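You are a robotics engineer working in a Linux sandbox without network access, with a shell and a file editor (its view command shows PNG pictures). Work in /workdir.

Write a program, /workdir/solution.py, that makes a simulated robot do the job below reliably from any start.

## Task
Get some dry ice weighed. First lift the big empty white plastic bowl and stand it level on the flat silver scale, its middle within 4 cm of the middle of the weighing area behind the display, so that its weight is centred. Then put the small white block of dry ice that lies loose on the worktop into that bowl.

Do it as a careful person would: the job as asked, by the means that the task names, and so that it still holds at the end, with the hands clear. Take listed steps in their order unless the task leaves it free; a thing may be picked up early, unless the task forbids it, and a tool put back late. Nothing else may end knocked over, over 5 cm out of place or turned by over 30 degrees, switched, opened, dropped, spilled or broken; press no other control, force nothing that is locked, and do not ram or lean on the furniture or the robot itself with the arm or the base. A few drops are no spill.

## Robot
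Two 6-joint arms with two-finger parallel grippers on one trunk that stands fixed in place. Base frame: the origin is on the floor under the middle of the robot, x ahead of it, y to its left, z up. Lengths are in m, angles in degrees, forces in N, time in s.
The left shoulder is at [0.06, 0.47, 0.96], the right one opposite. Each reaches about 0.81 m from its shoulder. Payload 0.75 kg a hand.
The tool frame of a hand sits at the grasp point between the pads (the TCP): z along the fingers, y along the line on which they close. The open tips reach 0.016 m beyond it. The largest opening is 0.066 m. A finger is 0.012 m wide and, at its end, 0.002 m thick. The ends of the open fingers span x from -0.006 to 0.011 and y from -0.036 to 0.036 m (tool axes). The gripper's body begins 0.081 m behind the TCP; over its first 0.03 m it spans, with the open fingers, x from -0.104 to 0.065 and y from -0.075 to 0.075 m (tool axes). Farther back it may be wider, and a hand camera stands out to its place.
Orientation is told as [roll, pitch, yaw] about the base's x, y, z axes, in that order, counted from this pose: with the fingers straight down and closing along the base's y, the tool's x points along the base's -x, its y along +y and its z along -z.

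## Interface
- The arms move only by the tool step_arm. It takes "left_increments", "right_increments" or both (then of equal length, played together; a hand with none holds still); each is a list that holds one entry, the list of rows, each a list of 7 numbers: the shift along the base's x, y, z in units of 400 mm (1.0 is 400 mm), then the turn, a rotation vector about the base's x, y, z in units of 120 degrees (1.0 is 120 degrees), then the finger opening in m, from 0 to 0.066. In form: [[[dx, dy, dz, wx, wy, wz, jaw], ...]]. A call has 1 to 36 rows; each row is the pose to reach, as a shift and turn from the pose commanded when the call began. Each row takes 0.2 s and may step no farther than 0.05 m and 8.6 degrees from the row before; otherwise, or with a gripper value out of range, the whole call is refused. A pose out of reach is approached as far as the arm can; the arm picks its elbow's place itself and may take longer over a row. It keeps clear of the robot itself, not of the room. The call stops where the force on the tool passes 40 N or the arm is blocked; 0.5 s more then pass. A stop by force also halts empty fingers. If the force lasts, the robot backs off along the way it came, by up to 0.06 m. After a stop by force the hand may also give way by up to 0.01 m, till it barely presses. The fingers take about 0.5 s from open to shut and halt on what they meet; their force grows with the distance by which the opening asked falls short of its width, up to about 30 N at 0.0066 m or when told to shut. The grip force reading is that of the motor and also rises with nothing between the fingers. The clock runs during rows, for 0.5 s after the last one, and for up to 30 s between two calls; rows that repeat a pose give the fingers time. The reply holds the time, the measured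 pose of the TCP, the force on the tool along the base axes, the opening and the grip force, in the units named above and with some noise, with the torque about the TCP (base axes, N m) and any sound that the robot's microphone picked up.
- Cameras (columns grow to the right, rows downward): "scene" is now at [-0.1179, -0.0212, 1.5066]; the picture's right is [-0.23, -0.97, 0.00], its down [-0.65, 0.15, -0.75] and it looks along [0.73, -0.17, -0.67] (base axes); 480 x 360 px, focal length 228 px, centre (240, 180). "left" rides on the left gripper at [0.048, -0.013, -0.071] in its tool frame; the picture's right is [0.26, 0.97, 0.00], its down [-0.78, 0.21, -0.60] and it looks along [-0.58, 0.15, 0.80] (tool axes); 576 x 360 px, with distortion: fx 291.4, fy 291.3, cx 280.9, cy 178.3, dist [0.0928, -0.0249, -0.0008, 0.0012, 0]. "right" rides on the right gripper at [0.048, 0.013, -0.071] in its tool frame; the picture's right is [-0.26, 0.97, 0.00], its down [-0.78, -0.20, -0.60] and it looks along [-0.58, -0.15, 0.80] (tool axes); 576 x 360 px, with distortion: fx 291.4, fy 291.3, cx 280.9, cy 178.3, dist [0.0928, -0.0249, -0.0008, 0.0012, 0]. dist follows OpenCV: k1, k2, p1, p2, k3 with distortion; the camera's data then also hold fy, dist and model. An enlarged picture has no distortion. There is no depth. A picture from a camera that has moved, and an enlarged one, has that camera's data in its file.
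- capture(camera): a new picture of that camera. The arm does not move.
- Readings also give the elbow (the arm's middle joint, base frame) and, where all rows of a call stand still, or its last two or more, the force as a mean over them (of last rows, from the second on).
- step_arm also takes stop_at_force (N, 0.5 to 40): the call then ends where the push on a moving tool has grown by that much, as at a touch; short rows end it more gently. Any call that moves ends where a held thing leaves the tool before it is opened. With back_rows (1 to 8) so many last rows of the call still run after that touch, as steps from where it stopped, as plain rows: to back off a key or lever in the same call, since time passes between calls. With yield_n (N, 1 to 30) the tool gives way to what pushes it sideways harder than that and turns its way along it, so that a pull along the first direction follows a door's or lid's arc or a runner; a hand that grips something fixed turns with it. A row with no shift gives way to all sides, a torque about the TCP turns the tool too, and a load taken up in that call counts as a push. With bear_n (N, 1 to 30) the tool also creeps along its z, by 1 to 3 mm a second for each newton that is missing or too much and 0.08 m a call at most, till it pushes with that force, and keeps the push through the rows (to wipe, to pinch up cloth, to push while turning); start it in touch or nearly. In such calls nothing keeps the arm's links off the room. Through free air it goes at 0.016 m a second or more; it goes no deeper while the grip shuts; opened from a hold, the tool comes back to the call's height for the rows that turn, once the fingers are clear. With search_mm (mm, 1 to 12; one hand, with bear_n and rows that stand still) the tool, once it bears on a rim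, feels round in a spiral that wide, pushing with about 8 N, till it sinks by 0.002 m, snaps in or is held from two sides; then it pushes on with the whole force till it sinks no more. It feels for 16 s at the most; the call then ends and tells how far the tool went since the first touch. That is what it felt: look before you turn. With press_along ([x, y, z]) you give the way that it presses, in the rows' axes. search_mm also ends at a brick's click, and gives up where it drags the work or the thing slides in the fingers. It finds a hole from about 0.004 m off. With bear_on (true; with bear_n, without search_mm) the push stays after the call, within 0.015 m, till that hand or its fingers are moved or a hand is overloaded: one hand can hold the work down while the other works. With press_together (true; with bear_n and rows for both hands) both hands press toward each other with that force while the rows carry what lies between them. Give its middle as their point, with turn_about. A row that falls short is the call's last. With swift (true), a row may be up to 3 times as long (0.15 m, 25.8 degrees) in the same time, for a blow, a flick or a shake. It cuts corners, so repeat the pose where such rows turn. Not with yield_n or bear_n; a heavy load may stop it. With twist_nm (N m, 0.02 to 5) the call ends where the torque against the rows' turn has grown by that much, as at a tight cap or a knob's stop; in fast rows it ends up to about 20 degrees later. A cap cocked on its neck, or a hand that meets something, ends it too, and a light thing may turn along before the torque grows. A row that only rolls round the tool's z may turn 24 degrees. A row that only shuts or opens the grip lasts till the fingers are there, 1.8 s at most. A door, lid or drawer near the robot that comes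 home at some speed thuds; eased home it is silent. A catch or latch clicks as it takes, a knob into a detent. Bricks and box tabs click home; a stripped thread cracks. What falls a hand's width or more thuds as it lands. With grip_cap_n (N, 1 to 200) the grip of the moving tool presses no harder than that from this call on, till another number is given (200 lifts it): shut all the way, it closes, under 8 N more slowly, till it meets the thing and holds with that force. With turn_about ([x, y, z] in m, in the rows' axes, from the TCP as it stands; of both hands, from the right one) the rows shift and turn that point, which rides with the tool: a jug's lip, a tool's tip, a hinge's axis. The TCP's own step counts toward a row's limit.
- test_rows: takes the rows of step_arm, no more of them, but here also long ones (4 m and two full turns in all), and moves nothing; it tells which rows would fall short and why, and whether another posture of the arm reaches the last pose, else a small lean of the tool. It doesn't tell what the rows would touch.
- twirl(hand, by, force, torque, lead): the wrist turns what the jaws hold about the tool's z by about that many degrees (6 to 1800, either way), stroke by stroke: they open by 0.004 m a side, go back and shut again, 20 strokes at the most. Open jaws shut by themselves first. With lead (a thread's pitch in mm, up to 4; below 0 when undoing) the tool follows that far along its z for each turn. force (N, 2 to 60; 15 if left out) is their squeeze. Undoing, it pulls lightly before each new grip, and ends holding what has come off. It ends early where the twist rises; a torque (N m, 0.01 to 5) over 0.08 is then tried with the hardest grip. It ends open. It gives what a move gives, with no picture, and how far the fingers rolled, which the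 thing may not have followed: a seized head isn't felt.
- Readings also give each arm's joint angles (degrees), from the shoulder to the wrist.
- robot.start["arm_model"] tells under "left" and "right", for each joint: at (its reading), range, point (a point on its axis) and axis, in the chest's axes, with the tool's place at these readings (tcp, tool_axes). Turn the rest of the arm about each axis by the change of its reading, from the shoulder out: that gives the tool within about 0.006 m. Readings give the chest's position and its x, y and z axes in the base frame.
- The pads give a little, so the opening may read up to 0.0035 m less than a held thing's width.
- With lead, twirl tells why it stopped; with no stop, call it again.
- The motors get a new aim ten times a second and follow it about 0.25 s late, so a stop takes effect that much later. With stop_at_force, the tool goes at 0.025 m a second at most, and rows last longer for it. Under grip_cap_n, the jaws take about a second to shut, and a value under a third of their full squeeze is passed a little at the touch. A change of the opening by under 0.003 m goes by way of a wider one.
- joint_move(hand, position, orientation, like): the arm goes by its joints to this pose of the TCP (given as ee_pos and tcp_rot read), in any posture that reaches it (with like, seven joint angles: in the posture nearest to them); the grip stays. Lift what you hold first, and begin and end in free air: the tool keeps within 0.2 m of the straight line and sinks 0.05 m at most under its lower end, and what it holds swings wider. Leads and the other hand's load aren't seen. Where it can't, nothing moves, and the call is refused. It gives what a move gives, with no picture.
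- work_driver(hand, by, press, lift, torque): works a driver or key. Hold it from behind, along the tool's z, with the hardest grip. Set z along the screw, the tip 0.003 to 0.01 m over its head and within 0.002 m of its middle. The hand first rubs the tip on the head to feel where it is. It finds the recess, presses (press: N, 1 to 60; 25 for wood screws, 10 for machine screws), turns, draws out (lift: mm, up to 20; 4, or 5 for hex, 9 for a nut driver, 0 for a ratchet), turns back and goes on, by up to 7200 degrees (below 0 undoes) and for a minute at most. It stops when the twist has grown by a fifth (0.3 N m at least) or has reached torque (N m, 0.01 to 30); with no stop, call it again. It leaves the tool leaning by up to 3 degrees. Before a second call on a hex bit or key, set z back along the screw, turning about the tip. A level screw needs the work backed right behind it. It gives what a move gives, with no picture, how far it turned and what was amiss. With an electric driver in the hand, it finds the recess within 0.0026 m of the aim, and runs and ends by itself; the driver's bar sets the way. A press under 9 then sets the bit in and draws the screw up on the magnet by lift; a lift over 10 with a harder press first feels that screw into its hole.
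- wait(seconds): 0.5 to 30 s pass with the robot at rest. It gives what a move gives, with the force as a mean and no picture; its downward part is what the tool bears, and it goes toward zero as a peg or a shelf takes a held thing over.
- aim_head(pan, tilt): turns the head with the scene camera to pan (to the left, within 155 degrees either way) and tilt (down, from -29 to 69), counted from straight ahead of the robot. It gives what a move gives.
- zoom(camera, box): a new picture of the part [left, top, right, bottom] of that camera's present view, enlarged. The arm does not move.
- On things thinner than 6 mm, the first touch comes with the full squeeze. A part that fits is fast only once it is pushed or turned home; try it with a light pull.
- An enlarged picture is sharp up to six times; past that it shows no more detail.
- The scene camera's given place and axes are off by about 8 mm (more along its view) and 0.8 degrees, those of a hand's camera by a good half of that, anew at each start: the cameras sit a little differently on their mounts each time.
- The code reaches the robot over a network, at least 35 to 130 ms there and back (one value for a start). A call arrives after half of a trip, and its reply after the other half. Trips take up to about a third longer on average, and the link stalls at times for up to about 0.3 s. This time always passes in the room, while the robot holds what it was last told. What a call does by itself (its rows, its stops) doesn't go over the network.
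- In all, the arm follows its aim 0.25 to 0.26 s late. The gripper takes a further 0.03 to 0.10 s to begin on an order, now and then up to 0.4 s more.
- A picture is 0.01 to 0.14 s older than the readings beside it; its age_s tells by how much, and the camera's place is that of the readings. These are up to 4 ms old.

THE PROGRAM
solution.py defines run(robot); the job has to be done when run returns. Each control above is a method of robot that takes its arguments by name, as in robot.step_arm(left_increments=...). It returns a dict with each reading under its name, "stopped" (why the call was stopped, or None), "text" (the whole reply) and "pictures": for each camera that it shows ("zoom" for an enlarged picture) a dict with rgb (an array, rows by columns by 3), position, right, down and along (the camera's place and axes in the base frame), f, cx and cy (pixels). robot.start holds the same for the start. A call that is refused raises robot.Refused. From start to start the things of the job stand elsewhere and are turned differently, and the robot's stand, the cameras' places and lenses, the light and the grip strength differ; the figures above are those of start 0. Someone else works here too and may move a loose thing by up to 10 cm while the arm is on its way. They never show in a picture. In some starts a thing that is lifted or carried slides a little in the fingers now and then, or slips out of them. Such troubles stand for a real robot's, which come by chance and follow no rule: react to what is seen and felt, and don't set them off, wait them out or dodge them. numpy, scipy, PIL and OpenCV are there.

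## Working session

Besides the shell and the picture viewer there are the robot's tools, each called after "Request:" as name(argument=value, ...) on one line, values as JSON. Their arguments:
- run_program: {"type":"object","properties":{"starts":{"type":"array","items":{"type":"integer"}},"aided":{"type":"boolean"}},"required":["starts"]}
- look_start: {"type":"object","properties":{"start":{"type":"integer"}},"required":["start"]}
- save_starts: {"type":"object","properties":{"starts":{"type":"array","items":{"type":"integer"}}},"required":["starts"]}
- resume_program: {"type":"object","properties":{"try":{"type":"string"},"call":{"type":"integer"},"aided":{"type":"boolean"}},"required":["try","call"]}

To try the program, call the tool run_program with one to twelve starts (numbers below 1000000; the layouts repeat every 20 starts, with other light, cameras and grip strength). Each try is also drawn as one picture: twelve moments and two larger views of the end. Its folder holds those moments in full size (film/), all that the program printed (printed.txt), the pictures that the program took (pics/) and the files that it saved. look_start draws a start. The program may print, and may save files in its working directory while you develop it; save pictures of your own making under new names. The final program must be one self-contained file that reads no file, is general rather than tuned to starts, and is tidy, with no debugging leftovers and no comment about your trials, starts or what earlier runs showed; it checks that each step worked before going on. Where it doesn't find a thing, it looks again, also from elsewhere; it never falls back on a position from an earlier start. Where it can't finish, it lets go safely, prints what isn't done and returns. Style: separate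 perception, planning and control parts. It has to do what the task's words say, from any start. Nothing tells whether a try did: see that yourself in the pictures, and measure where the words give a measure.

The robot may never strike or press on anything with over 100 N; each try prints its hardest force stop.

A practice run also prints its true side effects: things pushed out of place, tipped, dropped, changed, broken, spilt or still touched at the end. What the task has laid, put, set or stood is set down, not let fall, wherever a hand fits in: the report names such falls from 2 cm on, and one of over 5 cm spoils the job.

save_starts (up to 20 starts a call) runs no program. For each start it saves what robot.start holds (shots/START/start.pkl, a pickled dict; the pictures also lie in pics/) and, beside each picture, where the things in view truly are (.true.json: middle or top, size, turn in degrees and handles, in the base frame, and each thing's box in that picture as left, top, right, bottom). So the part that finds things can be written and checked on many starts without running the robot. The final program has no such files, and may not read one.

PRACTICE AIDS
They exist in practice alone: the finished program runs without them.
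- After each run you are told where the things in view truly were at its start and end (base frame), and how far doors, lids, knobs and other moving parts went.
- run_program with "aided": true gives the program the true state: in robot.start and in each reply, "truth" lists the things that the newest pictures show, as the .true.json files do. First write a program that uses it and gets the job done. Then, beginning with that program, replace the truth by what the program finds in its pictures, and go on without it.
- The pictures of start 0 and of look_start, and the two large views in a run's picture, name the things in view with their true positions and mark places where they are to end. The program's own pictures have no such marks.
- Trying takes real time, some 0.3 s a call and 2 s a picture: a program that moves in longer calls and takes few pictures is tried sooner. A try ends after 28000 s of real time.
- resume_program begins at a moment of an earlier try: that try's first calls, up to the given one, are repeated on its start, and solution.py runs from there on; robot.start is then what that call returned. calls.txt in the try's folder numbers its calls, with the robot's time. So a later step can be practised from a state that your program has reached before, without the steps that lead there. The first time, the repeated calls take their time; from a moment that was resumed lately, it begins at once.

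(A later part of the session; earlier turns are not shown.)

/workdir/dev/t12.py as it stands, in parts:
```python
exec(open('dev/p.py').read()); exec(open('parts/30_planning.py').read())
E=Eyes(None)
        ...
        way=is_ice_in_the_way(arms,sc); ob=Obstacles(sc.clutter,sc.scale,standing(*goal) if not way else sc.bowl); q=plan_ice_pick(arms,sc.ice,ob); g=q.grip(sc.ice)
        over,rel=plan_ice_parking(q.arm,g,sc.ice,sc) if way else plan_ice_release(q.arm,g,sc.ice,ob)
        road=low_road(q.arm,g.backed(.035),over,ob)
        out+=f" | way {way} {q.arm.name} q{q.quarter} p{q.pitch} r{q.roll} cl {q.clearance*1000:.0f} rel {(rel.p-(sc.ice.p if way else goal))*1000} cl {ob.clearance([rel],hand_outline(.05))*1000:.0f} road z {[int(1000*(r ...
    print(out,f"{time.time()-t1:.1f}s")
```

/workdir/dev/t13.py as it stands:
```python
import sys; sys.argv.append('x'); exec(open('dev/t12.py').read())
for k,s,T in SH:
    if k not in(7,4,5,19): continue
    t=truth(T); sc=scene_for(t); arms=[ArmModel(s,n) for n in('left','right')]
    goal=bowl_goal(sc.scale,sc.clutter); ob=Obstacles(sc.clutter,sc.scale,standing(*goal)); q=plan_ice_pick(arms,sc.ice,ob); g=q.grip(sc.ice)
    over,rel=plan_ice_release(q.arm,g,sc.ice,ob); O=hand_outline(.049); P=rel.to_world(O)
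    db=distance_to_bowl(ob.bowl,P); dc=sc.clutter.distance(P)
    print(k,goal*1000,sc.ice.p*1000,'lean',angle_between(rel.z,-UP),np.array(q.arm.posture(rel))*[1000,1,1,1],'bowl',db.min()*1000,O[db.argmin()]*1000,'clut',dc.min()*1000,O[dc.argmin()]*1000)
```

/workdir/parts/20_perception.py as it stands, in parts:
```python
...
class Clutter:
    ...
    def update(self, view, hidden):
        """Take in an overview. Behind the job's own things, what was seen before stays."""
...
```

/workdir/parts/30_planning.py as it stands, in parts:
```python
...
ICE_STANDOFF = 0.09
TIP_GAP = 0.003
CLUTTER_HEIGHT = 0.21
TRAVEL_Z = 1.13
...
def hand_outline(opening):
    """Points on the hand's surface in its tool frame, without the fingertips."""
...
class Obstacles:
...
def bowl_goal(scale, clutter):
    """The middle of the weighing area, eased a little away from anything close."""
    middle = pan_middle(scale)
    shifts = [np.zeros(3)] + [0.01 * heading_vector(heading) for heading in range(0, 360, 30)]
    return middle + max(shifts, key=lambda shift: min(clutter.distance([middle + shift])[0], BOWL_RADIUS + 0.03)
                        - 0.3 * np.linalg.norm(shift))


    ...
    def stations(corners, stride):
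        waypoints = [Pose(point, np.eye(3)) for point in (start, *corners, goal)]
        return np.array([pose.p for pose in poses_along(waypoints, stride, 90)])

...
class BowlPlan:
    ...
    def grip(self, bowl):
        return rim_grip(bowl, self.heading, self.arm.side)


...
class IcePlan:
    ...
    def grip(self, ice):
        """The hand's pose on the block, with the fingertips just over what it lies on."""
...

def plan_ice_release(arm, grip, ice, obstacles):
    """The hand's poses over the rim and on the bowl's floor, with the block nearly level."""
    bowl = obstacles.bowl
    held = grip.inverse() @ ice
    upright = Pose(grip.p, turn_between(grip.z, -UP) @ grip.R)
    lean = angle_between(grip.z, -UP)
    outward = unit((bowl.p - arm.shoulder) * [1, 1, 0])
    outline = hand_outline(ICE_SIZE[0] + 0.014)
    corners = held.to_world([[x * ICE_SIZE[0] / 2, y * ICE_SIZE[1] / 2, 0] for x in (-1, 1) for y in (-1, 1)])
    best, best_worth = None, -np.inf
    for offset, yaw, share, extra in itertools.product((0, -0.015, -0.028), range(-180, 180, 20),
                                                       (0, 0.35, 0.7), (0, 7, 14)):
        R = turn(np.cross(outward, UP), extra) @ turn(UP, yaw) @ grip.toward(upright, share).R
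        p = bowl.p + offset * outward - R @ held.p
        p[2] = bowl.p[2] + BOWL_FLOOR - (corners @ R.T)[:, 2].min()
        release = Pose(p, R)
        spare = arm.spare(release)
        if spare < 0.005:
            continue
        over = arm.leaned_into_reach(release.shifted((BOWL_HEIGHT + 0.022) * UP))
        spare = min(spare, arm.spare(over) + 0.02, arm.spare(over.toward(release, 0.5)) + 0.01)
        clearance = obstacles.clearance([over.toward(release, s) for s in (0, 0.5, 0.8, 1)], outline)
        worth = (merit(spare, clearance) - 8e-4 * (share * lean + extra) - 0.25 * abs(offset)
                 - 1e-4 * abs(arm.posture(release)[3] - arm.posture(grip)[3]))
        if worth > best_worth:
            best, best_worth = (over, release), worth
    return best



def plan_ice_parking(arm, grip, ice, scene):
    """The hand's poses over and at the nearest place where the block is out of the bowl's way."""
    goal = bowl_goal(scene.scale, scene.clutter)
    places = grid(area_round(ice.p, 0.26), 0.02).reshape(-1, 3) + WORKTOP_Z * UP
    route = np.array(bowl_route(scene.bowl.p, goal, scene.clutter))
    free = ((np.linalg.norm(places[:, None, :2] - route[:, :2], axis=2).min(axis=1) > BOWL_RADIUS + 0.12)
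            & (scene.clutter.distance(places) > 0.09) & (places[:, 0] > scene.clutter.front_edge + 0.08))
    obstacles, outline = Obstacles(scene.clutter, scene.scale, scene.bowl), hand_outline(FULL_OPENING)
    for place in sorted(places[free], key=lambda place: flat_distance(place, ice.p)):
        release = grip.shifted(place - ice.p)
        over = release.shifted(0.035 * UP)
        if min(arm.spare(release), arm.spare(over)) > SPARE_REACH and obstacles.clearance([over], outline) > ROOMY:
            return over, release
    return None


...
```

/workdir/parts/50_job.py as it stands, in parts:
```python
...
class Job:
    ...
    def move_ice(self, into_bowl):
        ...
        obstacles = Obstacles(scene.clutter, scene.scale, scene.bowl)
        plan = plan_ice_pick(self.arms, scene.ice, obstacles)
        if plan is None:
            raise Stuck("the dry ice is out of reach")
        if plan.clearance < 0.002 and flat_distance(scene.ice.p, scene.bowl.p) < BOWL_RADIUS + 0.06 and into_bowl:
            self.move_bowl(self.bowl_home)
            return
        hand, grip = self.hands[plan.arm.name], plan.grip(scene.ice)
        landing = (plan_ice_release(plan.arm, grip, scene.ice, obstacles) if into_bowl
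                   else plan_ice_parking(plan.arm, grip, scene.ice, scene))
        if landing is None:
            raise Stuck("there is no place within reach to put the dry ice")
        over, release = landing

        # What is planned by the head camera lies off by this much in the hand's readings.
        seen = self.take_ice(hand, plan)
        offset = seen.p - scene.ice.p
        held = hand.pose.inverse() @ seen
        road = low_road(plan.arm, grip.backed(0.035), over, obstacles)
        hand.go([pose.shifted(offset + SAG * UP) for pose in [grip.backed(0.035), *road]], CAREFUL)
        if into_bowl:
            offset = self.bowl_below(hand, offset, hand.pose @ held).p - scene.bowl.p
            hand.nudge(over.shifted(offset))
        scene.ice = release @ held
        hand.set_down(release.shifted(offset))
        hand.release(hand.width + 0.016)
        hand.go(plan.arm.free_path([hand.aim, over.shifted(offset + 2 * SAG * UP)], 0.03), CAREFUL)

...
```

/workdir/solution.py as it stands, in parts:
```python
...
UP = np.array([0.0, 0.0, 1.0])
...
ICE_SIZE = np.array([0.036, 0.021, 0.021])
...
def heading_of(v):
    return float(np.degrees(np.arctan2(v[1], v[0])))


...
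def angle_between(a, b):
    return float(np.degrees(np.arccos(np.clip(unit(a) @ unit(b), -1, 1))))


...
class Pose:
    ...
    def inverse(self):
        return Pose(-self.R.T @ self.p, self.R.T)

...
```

```bash
cd /workdir; python - <<'EOF'
s=open('parts/30_planning.py').read()
s=s.replace('''def plan_ice_release(arm, grip, ice, obstacles):''','''def plan_ice_release(pick, ice, obstacles):''')
s=s.replace('''    bowl = obstacles.bowl
    held = grip.inverse() @ ice''','''    arm, grip, bowl = pick.arm, pick.grip(ice), obstacles.bowl
    held = grip.inverse() @ ice''')
s=s.replace("outline = hand_outline(ICE_SIZE[0] + 0.014)","outline = hand_outline(pick.width + RELEASE_GAP)")
s=s.replace('''itertools.product((0, -0.015, -0.028), range(-180, 180, 20),
                                                       (0, 0.35, 0.7), (0, 7, 14)):''','''itertools.product((0.01, 0, -0.012, -0.025), range(-180, 180, 20),
                                                       (0, 0.35, 0.7), (0, 7, 14, 21)):''')
s=s.replace("TIP_GAP = 0.003","TIP_GAP = 0.003\nRELEASE_GAP = 0.014")
s=s.replace("def plan_ice_parking(arm, grip, ice, scene):","def plan_ice_parking(pick, scene):")
s=s.replace('''    goal = bowl_goal(scene.scale, scene.clutter)
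    places = grid''','''    arm, ice, grip = pick.arm, scene.ice, pick.grip(scene.ice)
    goal = bowl_goal(scene.scale, scene.clutter)
    places = grid''')
open('parts/30_planning.py','w').write(s)
s=open('parts/50_job.py').read()
s=s.replace('''        landing = (plan_ice_release(plan.arm, grip, scene.ice, obstacles) if into_bowl
                   else plan_ice_parking(plan.arm, grip, scene.ice, scene))''','''        landing = plan_ice_release(plan, scene.ice, obstacles) if into_bowl else plan_ice_parking(plan, scene)''')
s=s.replace("hand.width + 0.016","hand.width + RELEASE_GAP")
open('parts/50_job.py','w').write(s)
for f in('dev/t12.py','dev/t13.py'):
    s=open(f).read().replace("plan_ice_parking(q.arm,g,sc.ice,sc)","plan_ice_parking(q,sc)").replace("plan_ice_release(q.arm,g,sc.ice,ob)","plan_ice_release(q,sc.ice,ob)").replace("hand_outline(.049)","hand_outline(q.width+.014)").replace("hand_outline(.05)","hand_outline(q.width+.014)")
    open(f,'w').write(s)
EOF
python dev/t13.py
cat > dev/trace.py <<'EOF'


# ---- development wrapper (not part of the final program) ----
import pickle as _pk, traceback as _tb, builtins as _b
_LOG=[]; _F=[None]
def _w(*a):
    _F[0]=_F[0] or open('trace.txt','w'); _F[0].write(' '.join(map(str,a))+'\n'); _F[0].flush()
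def print(*a): _w('PRINT',*a); _b.print(*a)
def _fmt(x):
    if isinstance(x,Pose): return f"P({(x.p*1000).round().astype(int).tolist()} yaw {heading_of(x.R[:,0]):.0f} tilt {angle_between(x.z,UP):.1f})"
    if isinstance(x,Sighting): return f"S({_fmt(x.pose)} seen {x.seen:.2f} sup {x.support:.2f})"
    if isinstance(x,IcePlan): return f"IcePlan({x.arm.name} q{x.quarter} p{x.pitch} r{x.roll} cl {x.clearance*1000:.0f})"
    if isinstance(x,BowlPlan): return f"BowlPlan({x.arm.name} {[_fmt(s) for s in (x.stations[0],x.stations[-1])]} n{len(x.stations)})"
    if isinstance(x,(tuple,list)): return '('+', '.join(map(_fmt,x))+')'
    if isinstance(x,(View,ArmModel)): return ''
    return str(x)
_TAG=['']
def _wrap(o,n):
    f=o[n] if isinstance(o,dict) else getattr(o,n)
    def g(*a,**k):
        old=_TAG[0]; _TAG[0]=n
        try: r=f(*a,**k)
        finally: _TAG[0]=old
        if r is not None or n in('held_bowl','bowl_from_hand','ice_from_hand','_find_scale','_find_loose_ice'): _w('  ',n,_fmt(r))
        return r
    if isinstance(o,dict): o[n]=g
    else: setattr(o,n,g)
for _n in('match_bowl','match_ice','plan_bowl','plan_ice_pick','plan_ice_release','plan_ice_parking','plan_lookout','is_ice_in_the_way'): _wrap(globals(),_n)
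for _n in('_find_bowl','_find_scale','_find_loose_ice','held_bowl','is_bowl_at','bowl_from_hand','ice_from_hand'): _wrap(Eyes,_n)
for _n in('set_down','grasp','release','back_off','park','travel','let_go'): _wrap(Hand,_n)
class _Rec:
    def __init__(s,r): s.r=r; s.start=r.start; s.Refused=r.Refused; s.read=dict(r.start); s.n=0
    def __getattr__(s,n):
        def f(**kw):
            s.n+=1
            o=getattr(s.r,n)(**kw); s.read.update({k:v for k,v in o.items() if k not in('pictures','text','truth')})
            for c,p in o['pictures'].items():
                _LOG.append(dict(tag=_TAG[0],n=s.n,cam=kw.get('camera'),kind=c,pic={k:(cv2.imencode('.png',v)[1] if k=='rgb' else v) for k,v in p.items()},read={k:v for k,v in s.read.items() if k not in('pictures','text','truth','arm_model')},truth=o.get('truth')))
                _w(s.n,'pic',len(_LOG)-1,c,_TAG[0])
            if n=='step_arm':
                h='left' if 'left_increments' in kw else 'right'; T={t['name']:t for t in o.get('truth') or []}
                w=lambda n:(T[n]['centre'],T[n]['tilt']) if n in T else ''
                _w(s.n,_TAG[0],h[0],o['clock'],o[h+'_ee_pos'],o[h+'_tcp_rot'],'F',o[h+'_contact_force'],'w',o[h+'_width'],o[h+'_grasp_force'],w('cooling bowl'),w('dry ice lump'),(o['stopped'] or '')[:90],*[(k,o[k]) for k in o if not k.startswith(('left_','right_')) and k not in('stopped','text','clock','pictures','truth','chest position','chest axes','head pan, tilt')])
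            return o
        return f
_run=run
def run(robot):
    try: _run(_Rec(robot))
    except Exception: print(_tb.format_exc())
    finally: _pk.dump(_LOG,open('log.pkl','wb'))
EOF
cat > dev/build.sh <<'EOF'
#!/bin/sh
cd /workdir
if [ "$1" = final ]; then cat parts/[1-5]0_* > solution.py; else cat parts/[1-5]0_* dev/trace.py > solution.py; fi
python -c "import solution"
EOF
chmod +x dev/build.sh; dev/build.sh
```

```text
4 [391. -22. 919.] [432. 177. 900.] lean 6.9999999999999725 [ 22.8  -0.   85.2 -86. ] bowl 18.044062965238812 [ 66.  26. -67.] clut 81.10100151681253 [-25. -75. -78.]
5 [441.  28. 919.] [585. 273. 900.] lean 9.500586868131194 [37.  -2.4 79.4 95.3] bowl 17.2973577457889 [-20. -45. -50.] clut 73.84297883809896 [ 33.  75. -78.]
7 [441. -22. 919.] [491. 205. 900.] lean 19.213620921852794 [ 30.1  -1.2  70.4 150.5] bowl 12.745673171311743 [-25. -75. -78.] clut 91.33421777868634 [ 66.   -8.7 -67. ]
19 [391. -22. 919.] [450. 187. 900.] lean 14.0 [ 37.8   0.   73.8 154.9] bowl 16.423260833898688 [-75.3 -22.  -83. ] clut 78.8511812953694 [ 66. -26. -67.]
```

Request:
run_program(starts=[20,28])

```text
start 20: the program ran to its end; ended at 85 s after 68 calls; force stops 0; side effects: none; picture: runs/008_start20/film.png
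truly, at the start (base frame, m): cooling bowl middle [0.458, -0.231, 0.935], turned -90.0 degrees; digital scale pan top [0.401, 0.028, 0.919], turned 0.0 degrees; dry ice lump middle [0.364, 0.224, 0.911], turned 33.0 degrees; heat dial middle [0.508, -0.234, 1.134], turned to 0.0 degrees (shut 0.0, open 270.0); digital scale middle [0.401, 0.01, 0.91], turned 0.0 degrees; digital scale tare button middle [0.456, -0.076, 0.919], slid to -0.0 (shut 0.0, open 0.002); stir dial middle [0.516, -0.301, 1.134], turned to 0.0 degrees (shut 0.0, open 270.0); glass stopper middle [0.554, -0.048, 1.075], turned 110.0 degrees; joint clip middle [0.558, -0.046, 1.071], turned 110.0 degrees; left hotplate cord middle [0.469, -0.133, 0.891]; glass stopper middle [0.451, -0.383, 1.042], turned -102.0 degrees; joint clip middle [0.447, -0.383, 1.039], turned -102.0 degrees; round flask middle [0.553, -0.042, 0.994], turned 110.0 degrees; left hotplate plug middle [0.268, -0.045, 0.786], turned -90.0 degrees; cork ring middle [0.553, -0.04, 0.915], turned -90.0 degrees; left hotplate stirrer middle [0.63, -0.236, 1.124], turned -83.0 degrees
truly, at the end (base frame, m): cooling bowl middle [0.4, 0.037, 0.955], turned -87.0 degrees; digital scale pan top [0.401, 0.028, 0.919], turned 0.0 degrees; dry ice lump middle [0.392, 0.047, 0.934], turned 90.0 degrees; glass stopper middle [0.451, -0.383, 1.042], turned -102.0 degrees; joint clip middle [0.447, -0.383, 1.039], turned -102.0 degrees; glass stopper middle [0.437, -0.507, 1.004], turned -156.0 degrees; side-arm flask middle [0.472, -0.407, 0.978], turned -102.0 degrees; side-arm flask middle [0.448, -0.523, 0.947], turned -156.0 degrees; stir dial middle [0.516, -0.301, 1.134], turned to 0.0 degrees (shut 0.0, open 270.0);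 cork ring middle [0.443, -0.411, 0.915], turned -90.0 degrees; cork ring middle [0.419, -0.544, 0.915], turned -90.0 degrees; flask stopcock middle [0.466, -0.501, 0.937], turned to 0.0 degrees (shut 0.0, open 90.0); heat dial middle [0.52, -0.595, 1.08], turned to 0.0 degrees (shut 0.0, open 270.0); heat dial middle [0.508, -0.234, 1.134], turned to 0.0 degrees (shut 0.0, open 270.0); flask stopcock middle [0.509, -0.425, 0.948], turned to 0.0 degrees (shut 0.0, open 90.0); stir dial middle [0.518, -0.663, 1.08], turned to 0.0 degrees (shut 0.0, open 270.0)
truly, parts that move: heat dial turns from 0 (shut) to 270 (open) degrees: 0 at the start, 0 to 0 on the way, 0 at the end; digital scale tare button slides from 0 (shut) to 2 (open) mm: -0 at the start, -0 to -0 on the way, -0 at the end; stir dial turns from 0 (shut) to 270 (open) degrees: 0 at the start, 0 to 0 on the way, 0 at the end; stir dial turns from 0 (shut) to 270 (open) degrees: 0 at the start, 0 to 0 on the way, 0 at the end; flask stopcock turns from 0 (shut) to 90 (open) degrees: 0 at the start, 0 to 0 on the way, 0 at the end; heat dial turns from 0 (shut) to 270 (open) degrees: 0 at the start, 0 to 0 on the way, 0 at the end; heat dial turns from 0 (shut) to 270 (open) degrees: 0 at the start, 0 to 0 on the way, 0 at the end; stir dial turns from 0 (shut) to 270 (open) degrees: 0 at the start, 0 to 0 on the way, 0 at the end
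Looking again, since the left arm stopped: out of reach.
Done: the bowl stands centred on the scale, with the dry ice in it.

start 28: the program ran to its end; ended at 117 s after 90 calls; force stops 0; side effects: none; picture: runs/008_start28/film.png
truly, at the start (base frame, m): cooling bowl middle [0.408, -0.281, 0.935], turned -90.0 degrees; digital scale pan top [0.351, -0.022, 0.919], turned 0.0 degrees; dry ice lump middle [0.474, 0.05, 0.911], turned -103.0 degrees; heat dial middle [0.458, -0.284, 1.134], turned to 0.0 degrees (shut 0.0, open 270.0); hotplate power switch middle [0.528, -0.205, 1.101], turned to -11.0 degrees (shut -11.0, open 11.0); glass stopper middle [0.504, -0.098, 1.075], turned 110.0 degrees; joint clip middle [0.508, -0.096, 1.071], turned 110.0 degrees; glass stopper middle [0.401, -0.433, 1.042], turned -102.0 degrees; joint clip middle [0.397, -0.433, 1.039], turned -102.0 degrees; digital scale tare button middle [0.406, -0.126, 0.919], slid to -0.0 (shut 0.0, open 0.002); left hotplate cord middle [0.419, -0.183, 0.891]; digital scale middle [0.351, -0.04, 0.91], turned 0.0 degrees; left hotplate stirrer middle [0.58, -0.286, 1.124], turned -83.0 degrees; round flask middle [0.503, -0.092, 0.994], turned 110.0 degrees; pink jack knob middle [0.556, -0.288, 0.991], turned to -0.9 degrees (shut 0.0, open 360.0); side-arm flask middle [0.422, -0.457, 0.978], turned -102.0 degrees
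truly, at the end (base frame, m): cooling bowl middle [0.353, -0.018, 0.955], turned -101.0 degrees; digital scale pan top [0.351, -0.022, 0.919], turned 0.0 degrees; dry ice lump middle [0.357, -0.017, 0.934], turned -118.0 degrees; glass stopper middle [0.401, -0.433, 1.042], turned -102.0 degrees; joint clip middle [0.397, -0.433, 1.039], turned -102.0 degrees; glass stopper middle [0.387, -0.557, 1.004], turned -156.0 degrees; stir dial middle [0.466, -0.351, 1.134], turned to 0.0 degrees (shut 0.0, open 270.0); side-arm flask middle [0.422, -0.457, 0.978], turned -102.0 degrees; heat dial middle [0.458, -0.284, 1.134], turned to 0.0 degrees (shut 0.0, open 270.0); side-arm flask middle [0.398, -0.573, 0.947], turned -156.0 degrees; cork ring middle [0.393, -0.461, 0.915], turned -90.0 degrees; flask stopcock middle [0.416, -0.551, 0.937], turned to 0.0 degrees (shut 0.0, open 90.0); flask stopcock middle [0.459, -0.475, 0.948], turned to 0.0 degrees (shut 0.0, open 90.0); cork ring middle [0.369, -0.594, 0.915], turned -90.0 degrees; heat dial middle [0.47, -0.645, 1.08], turned to 0.0 degrees (shut 0.0, open 270.0); hotplate power switch middle [0.551, -0.577, 1.047], turned to -11.0 degrees (shut -11.0, open 11.0)
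truly, parts that move: heat dial turns from 0 (shut) to 270 (open) degrees: 0 at the start, 0 to 0 on the way, 0 at the end; hotplate power switch turns from -11 (shut) to 11 (open) degrees: -11 at the start, -11 to -11 on the way, -11 at the end; digital scale tare button slides from 0 (shut) to 2 (open) mm: -0 at the start, -0 to -0 on the way, -0 at the end; pink jack knob turns from 0 (shut) to 360 (open) degrees: -0.9 at the start, -0.9 to -0.9 on the way, -0.9 at the end; heat dial turns from 0 (shut) to 270 (open) degrees: 0 at the start, 0 to 0 on the way, 0 at the end; flask stopcock turns from 0 (shut) to 90 (open) degrees: 0 at the start, 0 to 0 on the way, 0 at the end; heat dial turns from 0 (shut) to 270 (open) degrees: 0 at the start, 0 to 0 on the way, 0 at the end; hotplate power switch turns from -11 (shut) to 11 (open) degrees: -11 at the start, -11 to -11 on the way, -11 at the end
Done: the bowl stands centred on the scale, with the dry ice in it.
```

```bash
cd /workdir; cut -c1-170 runs/008_start20/trace.txt | grep -v " pic "
```

```text
1 travel l 3.4 [0.2115, 0.4415, 1.1767] [-0.8, -0.1, -0.1] F [8.3, -3.5, 8.4] w 0.0662 0.0    ("left joints allow a turn about the tool's z of", [180.0, -160.0])
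2 travel r 6.7 [0.2137, -0.4415, 1.1738] [0.6, 0.2, -0.1] F [8.5, 3.7, 9.0] w 0.066 0.0    ("right joints allow a turn about the tool's z of", [160.0, -180.0])
   match_bowl S(P([467, -236, 906] yaw 0 tilt 1.9) seen 1.00 sup 1.00)
   _find_bowl (, P([467, -236, 906] yaw 0 tilt 1.9))
   _find_scale P([421, 6, 900] yaw 89 tilt 0.0)
   match_ice S(P([512, -245, 909] yaw 119 tilt 0.0) seen 1.00 sup 0.20)
   match_ice S(P([384, 221, 903] yaw -148 tilt 0.0) seen 1.00 sup 1.00)
   _find_loose_ice P([386, 223, 900] yaw -148 tilt 0.0)
   plan_ice_pick IcePlan(left q2 p0 r0 cl 31)
   plan_ice_pick IcePlan(left q0 p-14 r0 cl 29)
   is_ice_in_the_way False
   plan_bowl BowlPlan(right ['P([474, -239, 939] yaw 15 tilt 0.0)', 'P([412, 29, 939] yaw 15 tilt 0.0)'] n7)
8 travel r 14.3 [0.3523, -0.2718, 1.0233] [-27.8, -0.5, 105.2] F [0.1, 1.4, 7.8] w 0.066 0.0    ("right joints allow a turn about the tool's z of", [230.0, -110.0])
   match_bowl S(P([457, -243, 901] yaw 15 tilt 1.6) seen 0.58 sup 0.98)
   bowl_from_hand P([457, -243, 901] yaw 15 tilt 1.6)
10  r 15.5 [0.3558, -0.2689, 0.9823] [-28.5, 1.4, 104.7] F [1.9, 1.4, 7.3] w 0.0519 0.0    ("right joints allow a turn about the tool's z of", [220.0, -120.0])
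   match_bowl S(P([458, -243, 902] yaw 15 tilt 1.5) seen 0.47 sup 0.98)
   bowl_from_hand P([458, -243, 902] yaw 15 tilt 1.5)
12  r 17.3 [0.3766, -0.2637, 0.9439] [-28.1, 1.6, 105.2] F [-0.3, 2.6, 7.5] w 0.0519 0.1    ("right joints allow a turn about the tool's z of", [220.0, -120.0])
13 grasp r 18.7 [0.3772, -0.2637, 0.9428] [-28.0, 1.5, 105.5] F [-3.2, -1.9, 4.9] w 0.0133 22.9    ("right joints allow a turn about the tool's z of", [220.0, -120.0])
14  r 19.8 [0.374, -0.2662, 0.964] [-25.6, 2.4, 105.4] F [1.1, -0.5, -11.9] w 0.0133 22.8    ("right joints allow a turn about the tool's z of", [230.0, -120.0])
15  r 20.8 [0.3775, -0.2638, 0.9812] [-28.0, 1.6, 105.7] F [0.1, -0.4, -9.9] w 0.0132 22.9    ("right joints allow a turn about the tool's z of", [230.0, -120.0])
   match_bowl S(P([464, -236, 952] yaw 15 tilt 4.6) seen 0.69 sup 0.93)
   held_bowl P([470, -239, 946] yaw 15 tilt 4.6)
17  r 21.7 [0.3827, -0.2615, 0.993] [-25.3, 1.3, 105.5] F [-10.5, -7.8, -5.9] w 0.0133 23.1    ("right joints allow a turn about the tool's z of", [230.0, -110.0])
18  r 22.4 [0.3834, -0.2612, 0.9827] [-23.5, 1.9, 105.5] F [-11.9, -9.2, -6.6] w 0.0132 23.2    ("right joints allow a turn about the tool's z of", [230.0, -110.0])
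   match_bowl S(P([475, -237, 940] yaw 15 tilt 1.7) seen 0.69 sup 0.98)
   held_bowl P([472, -236, 943] yaw 15 tilt 1.7)
20  r 23.7 [0.3514, -0.231, 0.9806] [-21.8, 2.1, 105.8] F [-8.6, -10.7, -6.0] w 0.0132 23.2    ("right joints allow a turn about the tool's z of", [220.0, -120.0])
   match_bowl S(P([435, -205, 940] yaw 15 tilt 1.2) seen 0.71 sup 0.92)
   held_bowl P([438, -207, 936] yaw 15 tilt 1.2)
22  r 25.2 [0.3098, -0.1966, 0.9817] [-22.5, 2.2, 105.7] F [-7.0, -10.8, -6.4] w 0.0132 23.2    ("right joints allow a turn about the tool's z of", [210.0, -130.0])
   match_bowl S(P([393, -169, 941] yaw 15 tilt 1.3) seen 0.68 sup 0.97)
   held_bowl P([397, -170, 937] yaw 15 tilt 1.3)
24  r 26.6 [0.3096, -0.1406, 0.9813] [-23.9, 3.1, 106.0] F [-6.1, -14.1, -5.8] w 0.0118 22.9    ("right joints allow a turn about the tool's z of", [210.0, -140.0])
   match_bowl S(P([395, -114, 941] yaw 15 tilt 1.1) seen 0.70 sup 0.89)
   held_bowl P([398, -115, 938] yaw 15 tilt 1.1)
26  r 28.1 [0.3086, -0.084, 0.9797] [-24.4, 2.2, 105.9] F [-6.8, -16.0, -6.9] w 0.0117 22.8    ("right joints allow a turn about the tool's z of", [200.0, -140.0])
   match_bowl S(P([372, -56, 957] yaw 14 tilt 3.5) seen 0.72 sup 0.82)
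   held_bowl P([385, -58, 941] yaw 14 tilt 3.5)
28  r 29.6 [0.3244, -0.0213, 0.9796] [-22.2, 4.7, 106.7] F [-7.9, -20.2, -6.3] w 0.0117 23.0    ("right joints allow a turn about the tool's z of", [210.0, -140.0])
   match_bowl S(P([402, 2, 945] yaw 15 tilt 3.7) seen 0.75 sup 0.69)
   held_bowl P([413, 1, 932] yaw 15 tilt 3.7)
30  r 30.8 [0.3195, 0.002, 0.9799] [-24.5, 3.4, 106.9] F [-7.6, -21.9, -5.6] w 0.0117 23.1    ("right joints allow a turn about the tool's z of", [200.0, -140.0])
   match_bowl S(P([408, 29, 940] yaw 15 tilt 1.0) seen 0.78 sup 0.74)
   held_bowl P([410, 29, 938] yaw 15 tilt 1.0)
32 set_down r 31.8 [0.3221, 0.0036, 0.9773] [-23.5, 2.3, 106.8] F [-7.6, -15.8, -2.8] w 0.0117 22.7    ("right joints allow a turn about the tool's z of", [210.0, -140.0]
33 set_down r 33.1 [0.3231, 0.0038, 0.9756] [-23.3, 1.9, 106.9] F [-7.8, -19.3, -7.7] w 0.0117 23.2   stopped in row 3 (right hand): the force on the tool changed by as m
34 set_down r 35.3 [0.3237, 0.0036, 0.9626] [-23.2, 2.0, 107.3] F [-8.0, -18.1, -6.3] w 0.0114 22.6   stopped in row 8 (right hand): the force on the tool changed by as m
35 release r 37.5 [0.3227, 0.0035, 0.9623] [-23.0, 1.9, 107.2] F [1.2, 6.2, 1.7] w 0.0517 0.0    ("right joints allow a turn about the tool's z of", [210.0, -140.0])
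36 back_off r 39.6 [0.2962, -0.0003, 1.037] [-21.9, 3.8, 106.8] F [-0.3, -3.3, -9.9] w 0.0517 0.0    ("right joints allow a turn about the tool's z of", [210.0, -130.0])
37 release r 41.6 [0.2962, -0.0004, 1.0382] [-21.9, 3.7, 106.7] F [0.7, 1.9, 1.3] w 0.0657 0.2    ("right joints allow a turn about the tool's z of", [210.0, -140.0])
38 back_off r 43.1 [0.2761, -0.0028, 1.1107] [-22.0, 3.8, 106.2] F [-8.8, -27.5, -17.0] w 0.0657 0.1    ("right joints allow a turn about the tool's z of", [210.0, -130.0
39 travel r 47.3 [0.2172, -0.4369, 1.1812] [-1.1, 0.3, -0.7] F [8.2, 3.6, 7.8] w 0.0657 0.1    ("right joints allow a turn about the tool's z of", [160.0, -180.0])
   match_bowl S(P([413, 33, 926] yaw -0 tilt 0.7) seen 1.00 sup 0.95)
   _find_bowl (, P([413, 33, 926] yaw -0 tilt 0.7))
   _find_scale P([420, 6, 900] yaw 89 tilt 0.0)
   match_ice S(P([456, 32, 929] yaw -4 tilt 0.0) seen 1.00 sup 0.22)
   match_ice S(P([384, 222, 903] yaw -148 tilt 0.0) seen 1.00 sup 1.00)
   _find_loose_ice P([386, 222, 900] yaw -148 tilt 0.0)
   plan_ice_pick IcePlan(left q2 p21 r0 cl 28)
   plan_ice_release (P([412, 40, 1038] yaw -88 tilt 168.3), P([412, 40, 946] yaw -88 tilt 173.7))
45 travel l 53.9 [0.3992, 0.2319, 1.0101] [0.9, 21.6, 33.1] F [16.0, -6.5, 5.4] w 0.0662 0.2    ("left joints allow a turn about the tool's z of", [230.0, -110.0])
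   match_ice S(P([367, 230, 897] yaw 34 tilt 0.0) seen 1.00 sup 1.00)
   ice_from_hand P([367, 230, 897] yaw -146 tilt 0.0)
47  l 55.5 [0.3816, 0.2411, 0.9557] [0.5, 21.1, 34.3] F [18.4, -8.8, 1.7] w 0.0521 0.1    ("left joints allow a turn about the tool's z of", [230.0, -110.0])
   match_ice S(P([368, 229, 897] yaw 34 tilt 0.0) seen 1.00 sup 1.00)
   ice_from_hand P([368, 229, 897] yaw -146 tilt 0.0)
49  l 57.5 [0.3708, 0.2332, 0.9252] [-1.2, 20.3, 34.2] F [8.9, -3.0, 4.5] w 0.0521 0.1    ("left joints allow a turn about the tool's z of", [230.0, -120.0])
50  l 58.4 [0.3682, 0.2305, 0.9168] [-0.4, 20.7, 34.2] F [-8.9, 6.9, -0.3] w 0.0521 0.0    ("left joints allow a turn about the tool's z of", [230.0, -110.0])
51 grasp l 59.7 [0.3681, 0.2304, 0.9166] [-0.4, 20.7, 34.2] F [-2.8, 0.8, 2.5] w 0.0199 22.6    ("left joints allow a turn about the tool's z of", [230.0, -110.0])
52  l 64.9 [0.3919, 0.0506, 1.0465] [-3.9, 9.9, 92.1] F [-13.8, 17.8, -8.3] w 0.0199 23.2    ("left joints allow a turn about the tool's z of", [310.0, -30.0])
   match_bowl S(P([401, 46, 918] yaw -0 tilt 0.2) seen 0.39 sup 0.97)
   bowl_from_hand P([401, 46, 918] yaw -0 tilt 0.2)
54  l 65.7 [0.3945, 0.0489, 1.0323] [-3.4, 10.6, 91.7] F [11.1, -12.8, 7.8] w 0.0199 22.8    ("left joints allow a turn about the tool's z of", [310.0, -30.0])
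55 set_down l 67.3 [0.3928, 0.0551, 0.9656] [-0.8, 7.4, 92.4] F [-3.0, 2.8, 2.0] w 0.0199 22.7    ("left joints allow a turn about the tool's z of", [310.0, -30.0])
56 set_down l 68.1 [0.3925, 0.0555, 0.9539] [0.5, 5.8, 92.4] F [-16.7, 19.7, -6.0] w 0.0199 23.0    ("left joints allow a turn about the tool's z of", [310.0, -30.0])
57 set_down l 68.8 [0.3945, 0.0533, 0.9551] [0.2, 6.1, 92.4] F [-15.5, 19.5, -5.5] w 0.0199 22.9    ("left joints allow a turn about the tool's z of", [310.0, -30.0])
58 set_down l 69.9 [0.3945, 0.0531, 0.9525] [0.1, 6.1, 92.4] F [-9.0, 11.4, -6.2] w 0.0199 22.6   stopped in row 3 (left hand): the force on the tool changed by as much a
59 set_down l 71.8 [0.3941, 0.0523, 0.9451] [0.1, 6.4, 92.5] F [-10.0, 10.7, -5.4] w 0.0199 22.3   stopped in row 6 (left hand): the force on the tool changed by as much 
60 release l 73.5 [0.394, 0.0525, 0.9452] [0.1, 6.4, 92.5] F [7.4, -9.2, 3.8] w 0.0339 0.0    ("left joints allow a turn about the tool's z of", [310.0, -30.0])
61  l 75.8 [0.3971, 0.0491, 1.0493] [-2.5, 9.5, 92.0] F [4.3, -4.6, -2.6] w 0.0339 0.1    ("left joints allow a turn about the tool's z of", [310.0, -30.0])
62 release l 77.1 [0.3976, 0.0487, 1.0494] [-2.7, 9.7, 92.2] F [21.3, -25.4, 11.7] w 0.0591 0.0    ("left joints allow a turn about the tool's z of", [310.0, -30.0])
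63 back_off l 78.8 [0.3964, 0.0538, 1.1211] [-5.2, 12.5, 91.7] F [-8.7, 9.5, -6.1] w 0.0591 0.0    ('left hand out of reach, approached as far as the arm can', 'row 6 (ro
PRINT Looking again, since the left arm stopped: out of reach.
64 travel l 83.4 [0.2147, 0.4391, 1.1717] [-0.1, 0.6, 0.0] F [8.7, -3.3, 9.6] w 0.0659 0.0    ("left joints allow a turn about the tool's z of", [180.0, -160.0])
   match_bowl S(P([413, 33, 926] yaw -0 tilt 0.7) seen 1.00 sup 0.94)
   _find_bowl (, P([413, 33, 926] yaw -0 tilt 0.7))
   _find_scale P([420, 6, 900] yaw 89 tilt 0.0)
   match_ice S(P([407, 43, 928] yaw 91 tilt 0.0) seen 1.00 sup 0.94)
PRINT Done: the bowl stands centred on the scale, with the dry ice in it.
```

View /workdir/runs/008_start28/film.png

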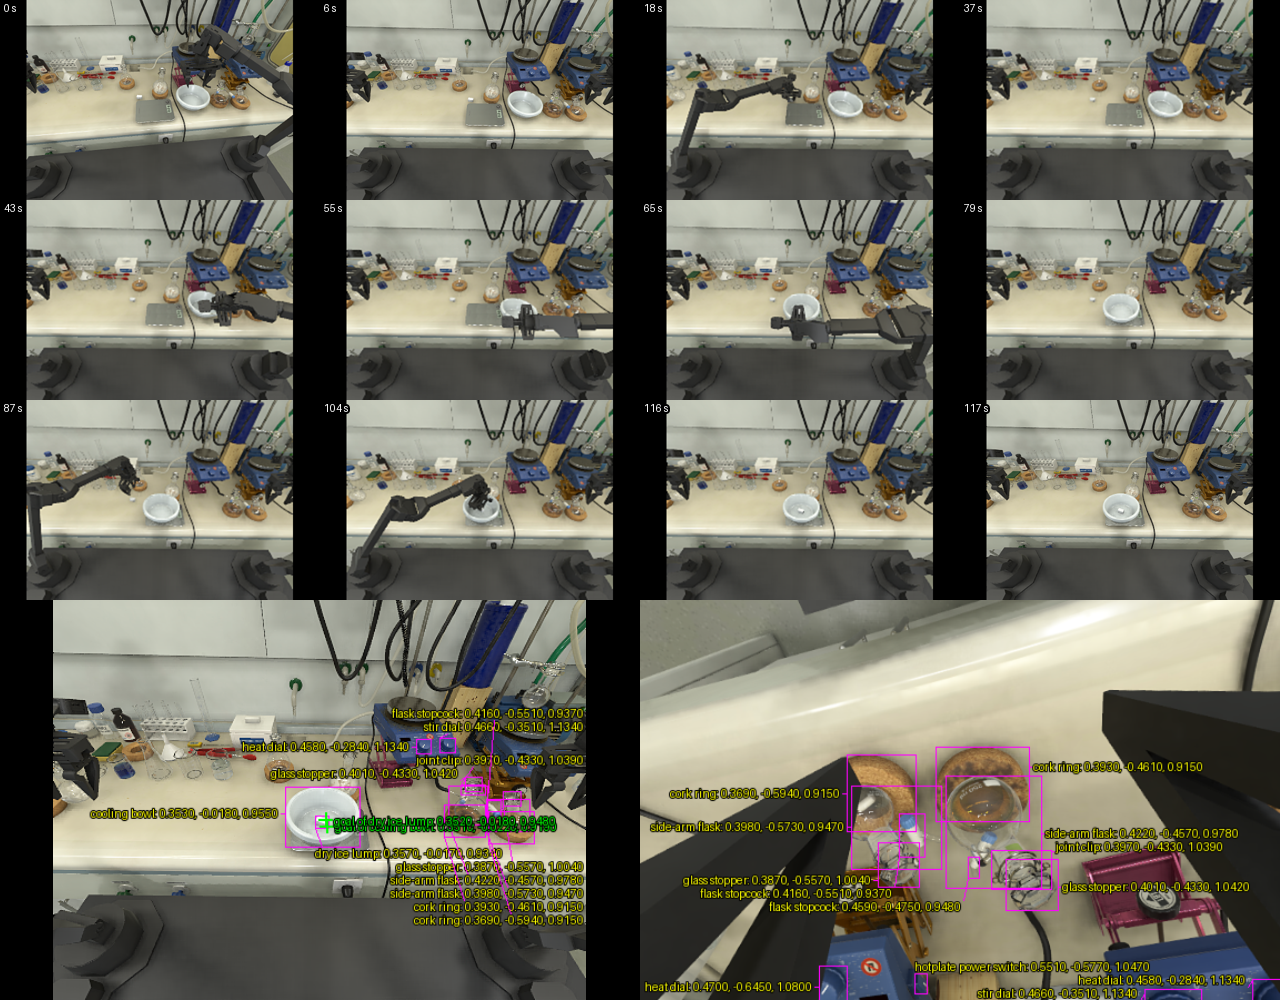

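```bash
cd /workdir; wc -l parts/*; cat dev/build.sh; cat dev/trace.py; cat parts/10_geometry.py
```

```text
  132 parts/10_geometry.py
  428 parts/20_perception.py
  361 parts/30_planning.py
  112 parts/40_control.py
  191 parts/50_job.py
 1224 total
#!/bin/sh
cd /workdir
if [ "$1" = final ]; then cat parts/[1-5]0_* > solution.py; else cat parts/[1-5]0_* dev/trace.py > solution.py; fi
python -c "import solution"


# ---- development wrapper (not part of the final program) ----
import pickle as _pk, traceback as _tb, builtins as _b
_LOG=[]; _F=[None]
def _w(*a):
    _F[0]=_F[0] or open('trace.txt','w'); _F[0].write(' '.join(map(str,a))+'\n'); _F[0].flush()
def print(*a): _w('PRINT',*a); _b.print(*a)
def _fmt(x):
    if isinstance(x,Pose): return f"P({(x.p*1000).round().astype(int).tolist()} yaw {heading_of(x.R[:,0]):.0f} tilt {angle_between(x.z,UP):.1f})"
    if isinstance(x,Sighting): return f"S({_fmt(x.pose)} seen {x.seen:.2f} sup {x.support:.2f})"
    if isinstance(x,IcePlan): return f"IcePlan({x.arm.name} q{x.quarter} p{x.pitch} r{x.roll} cl {x.clearance*1000:.0f})"
    if isinstance(x,BowlPlan): return f"BowlPlan({x.arm.name} {[_fmt(s) for s in (x.stations[0],x.stations[-1])]} n{len(x.stations)})"
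    if isinstance(x,(tuple,list)): return '('+', '.join(map(_fmt,x))+')'
    if isinstance(x,(View,ArmModel)): return ''
    return str(x)
_TAG=['']
def _wrap(o,n):
    f=o[n] if isinstance(o,dict) else getattr(o,n)
    def g(*a,**k):
        old=_TAG[0]; _TAG[0]=n
        try: r=f(*a,**k)
        finally: _TAG[0]=old
        if r is not None or n in('held_bowl','bowl_from_hand','ice_from_hand','_find_scale','_find_loose_ice'): _w('  ',n,_fmt(r))
        return r
    if isinstance(o,dict): o[n]=g
    else: setattr(o,n,g)
for _n in('match_bowl','match_ice','plan_bowl','plan_ice_pick','plan_ice_release','plan_ice_parking','plan_lookout','is_ice_in_the_way'): _wrap(globals(),_n)
for _n in('_find_bowl','_find_scale','_find_loose_ice','held_bowl','is_bowl_at','bowl_from_hand','ice_from_hand'): _wrap(Eyes,_n)
for _n in('set_down','grasp','release','back_off','park','travel','let_go'): _wrap(Hand,_n)
class _Rec:
    def __init__(s,r): s.r=r; s.start=r.start; s.Refused=r.Refused; s.read=dict(r.start); s.n=0
    def __getattr__(s,n):
        def f(**kw):
            s.n+=1
            o=getattr(s.r,n)(**kw); s.read.update({k:v for k,v in o.items() if k not in('pictures','text','truth')})
            for c,p in o['pictures'].items():
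                _LOG.append(dict(tag=_TAG[0],n=s.n,cam=kw.get('camera'),kind=c,pic={k:(cv2.imencode('.png',v)[1] if k=='rgb' else v) for k,v in p.items()},read={k:v for k,v in s.read.items() if k not in('pictures','text','truth','arm_model')},truth=o.get('truth')))
                _w(s.n,'pic',len(_LOG)-1,c,_TAG[0])
            if n=='step_arm':
                h='left' if 'left_increments' in kw else 'right'; T={t['name']:t for t in o.get('truth') or []}
                w=lambda n:(T[n]['centre'],T[n]['tilt']) if n in T else ''
                _w(s.n,_TAG[0],h[0],o['clock'],o[h+'_ee_pos'],o[h+'_tcp_rot'],'F',o[h+'_contact_force'],'w',o[h+'_width'],o[h+'_grasp_force'],w('cooling bowl'),w('dry ice lump'),(o['stopped'] or '')[:90],*[(k,o[k]) for k in o if not k.startswith(('left_','right_')) and k not in('stopped','text','clock','pictures','truth','chest position','chest axes','head pan, tilt')])
            return o
        return f
_run=run
def run(robot):
    try: _run(_Rec(robot))
    except Exception: print(_tb.format_exc())
    finally: _pk.dump(_LOG,open('log.pkl','wb'))
"""Stand the white bowl on the scale, then put the block of dry ice into it.

The program looks, decides what is still to do, does that one step and looks
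again. The head camera finds the things; the hand cameras guide the last
centimetres, since the arms' readings are some degrees off.

Parts: shapes and geometry, perception, planning, control, the job.
"""
import contextlib
import itertools
from dataclasses import dataclass, replace

import cv2
import numpy as np
from scipy import ndimage
from scipy.spatial.transform import Rotation

# =============================================================================
# Shapes and geometry (m, degrees)
# =============================================================================

UP = np.array([0.0, 0.0, 1.0])
WORKTOP_Z = 0.90

# The bowl's circles as (radius, height over its foot).
BOWL_FOOT = (0.062, 0.0)
BOWL_KNEE = (0.0825, 0.016)
BOWL_INNER_EDGE = (0.0885, 0.067)
BOWL_CREST = (0.097, 0.070)
BOWL_SHOULDER = (0.1025, 0.067)
BOWL_SKIRT = (0.104, 0.0555)
BOWL_RADIUS = BOWL_SKIRT[0]
BOWL_HEIGHT = BOWL_CREST[1]
BOWL_FLOOR = 0.003
RIM_PINCH = (0.095, 0.062)  # where the fingers' middle line crosses the rim
LEVEL = 4.0                 # a bowl that seems tilted by less stands flat

SCALE_SIZE = np.array([0.219, 0.163, 0.019])
PAN_OFFSET = 0.018          # from the scale's middle, away from the display
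ICE_SIZE = np.array([0.035, 0.020, 0.021])

TIP_REACH = 0.016           # of the fingers beyond the TCP
WRIST_TO_TCP = 0.20
FULL_OPENING = 0.066
FINGERS_DOWN = np.diag([-1.0, 1.0, -1.0])


def unit(v):
    return v / max(np.linalg.norm(v), 1e-12)


def heading_vector(heading):
    return np.array([np.cos(np.radians(heading)), np.sin(np.radians(heading)), 0.0])


def heading_of(v):
    return float(np.degrees(np.arctan2(v[1], v[0])))


def turn(axis, angle):
    return Rotation.from_rotvec(unit(np.asarray(axis, float)) * angle, degrees=True).as_matrix()


def turn_between(a, b):
    """The smallest rotation that takes direction a to direction b."""
    axis = np.cross(a, b)
    return turn(axis, np.degrees(np.arctan2(np.linalg.norm(axis), a @ b)))


def angle_between(a, b):
    return float(np.degrees(np.arccos(np.clip(unit(a) @ unit(b), -1, 1))))


def flat_distance(a, b):
    return float(np.linalg.norm((a - b)[:2]))


@dataclass(frozen=True)
class Pose:
    """A place and its axes (the columns of R)."""
    p: np.ndarray
    R: np.ndarray

    @property
    def z(self):
        return self.R[:, 2]

    def __matmul__(self, other):
        return Pose(self.p + self.R @ other.p, self.R @ other.R)

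    def inverse(self):
        return Pose(-self.R.T @ self.p, self.R.T)

    def to_world(self, points):
        return self.p + np.asarray(points) @ self.R.T

    def to_local(self, points):
        return (np.asarray(points) - self.p) @ self.R

    def shifted(self, shift):
        return Pose(self.p + shift, self.R)

    def backed(self, distance):
        return self.shifted(-distance * self.z)

    def turn_to(self, other):
        return Rotation.from_matrix(other.R @ self.R.T).as_rotvec(degrees=True)

    def toward(self, other, share):
        part = Rotation.from_rotvec(share * self.turn_to(other), degrees=True).as_matrix()
        return Pose(self.p + share * (other.p - self.p), part @ self.R)


def standing(x, y, z=WORKTOP_Z, yaw=0.0):
    """The pose of a level thing; a thing's origin is the middle of its foot."""
    return Pose(np.array([x, y, z], float), turn(UP, yaw))


def pan_middle(scale):
    """The scale's x axis points from the display to the weighing area."""
    return scale.to_world([PAN_OFFSET, 0.0, SCALE_SIZE[2]])


def poses_along(waypoints, step, angle_step):
    """Evenly spaced poses after the first waypoint, through all the others."""
    poses = []
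    for a, b in zip(waypoints, waypoints[1:]):
        count = int(np.ceil(max(np.linalg.norm(b.p - a.p) / step,
                                np.linalg.norm(a.turn_to(b)) / angle_step, 1)))
        poses += [a.toward(b, k / count) for k in range(1, count + 1)]
    return poses
```

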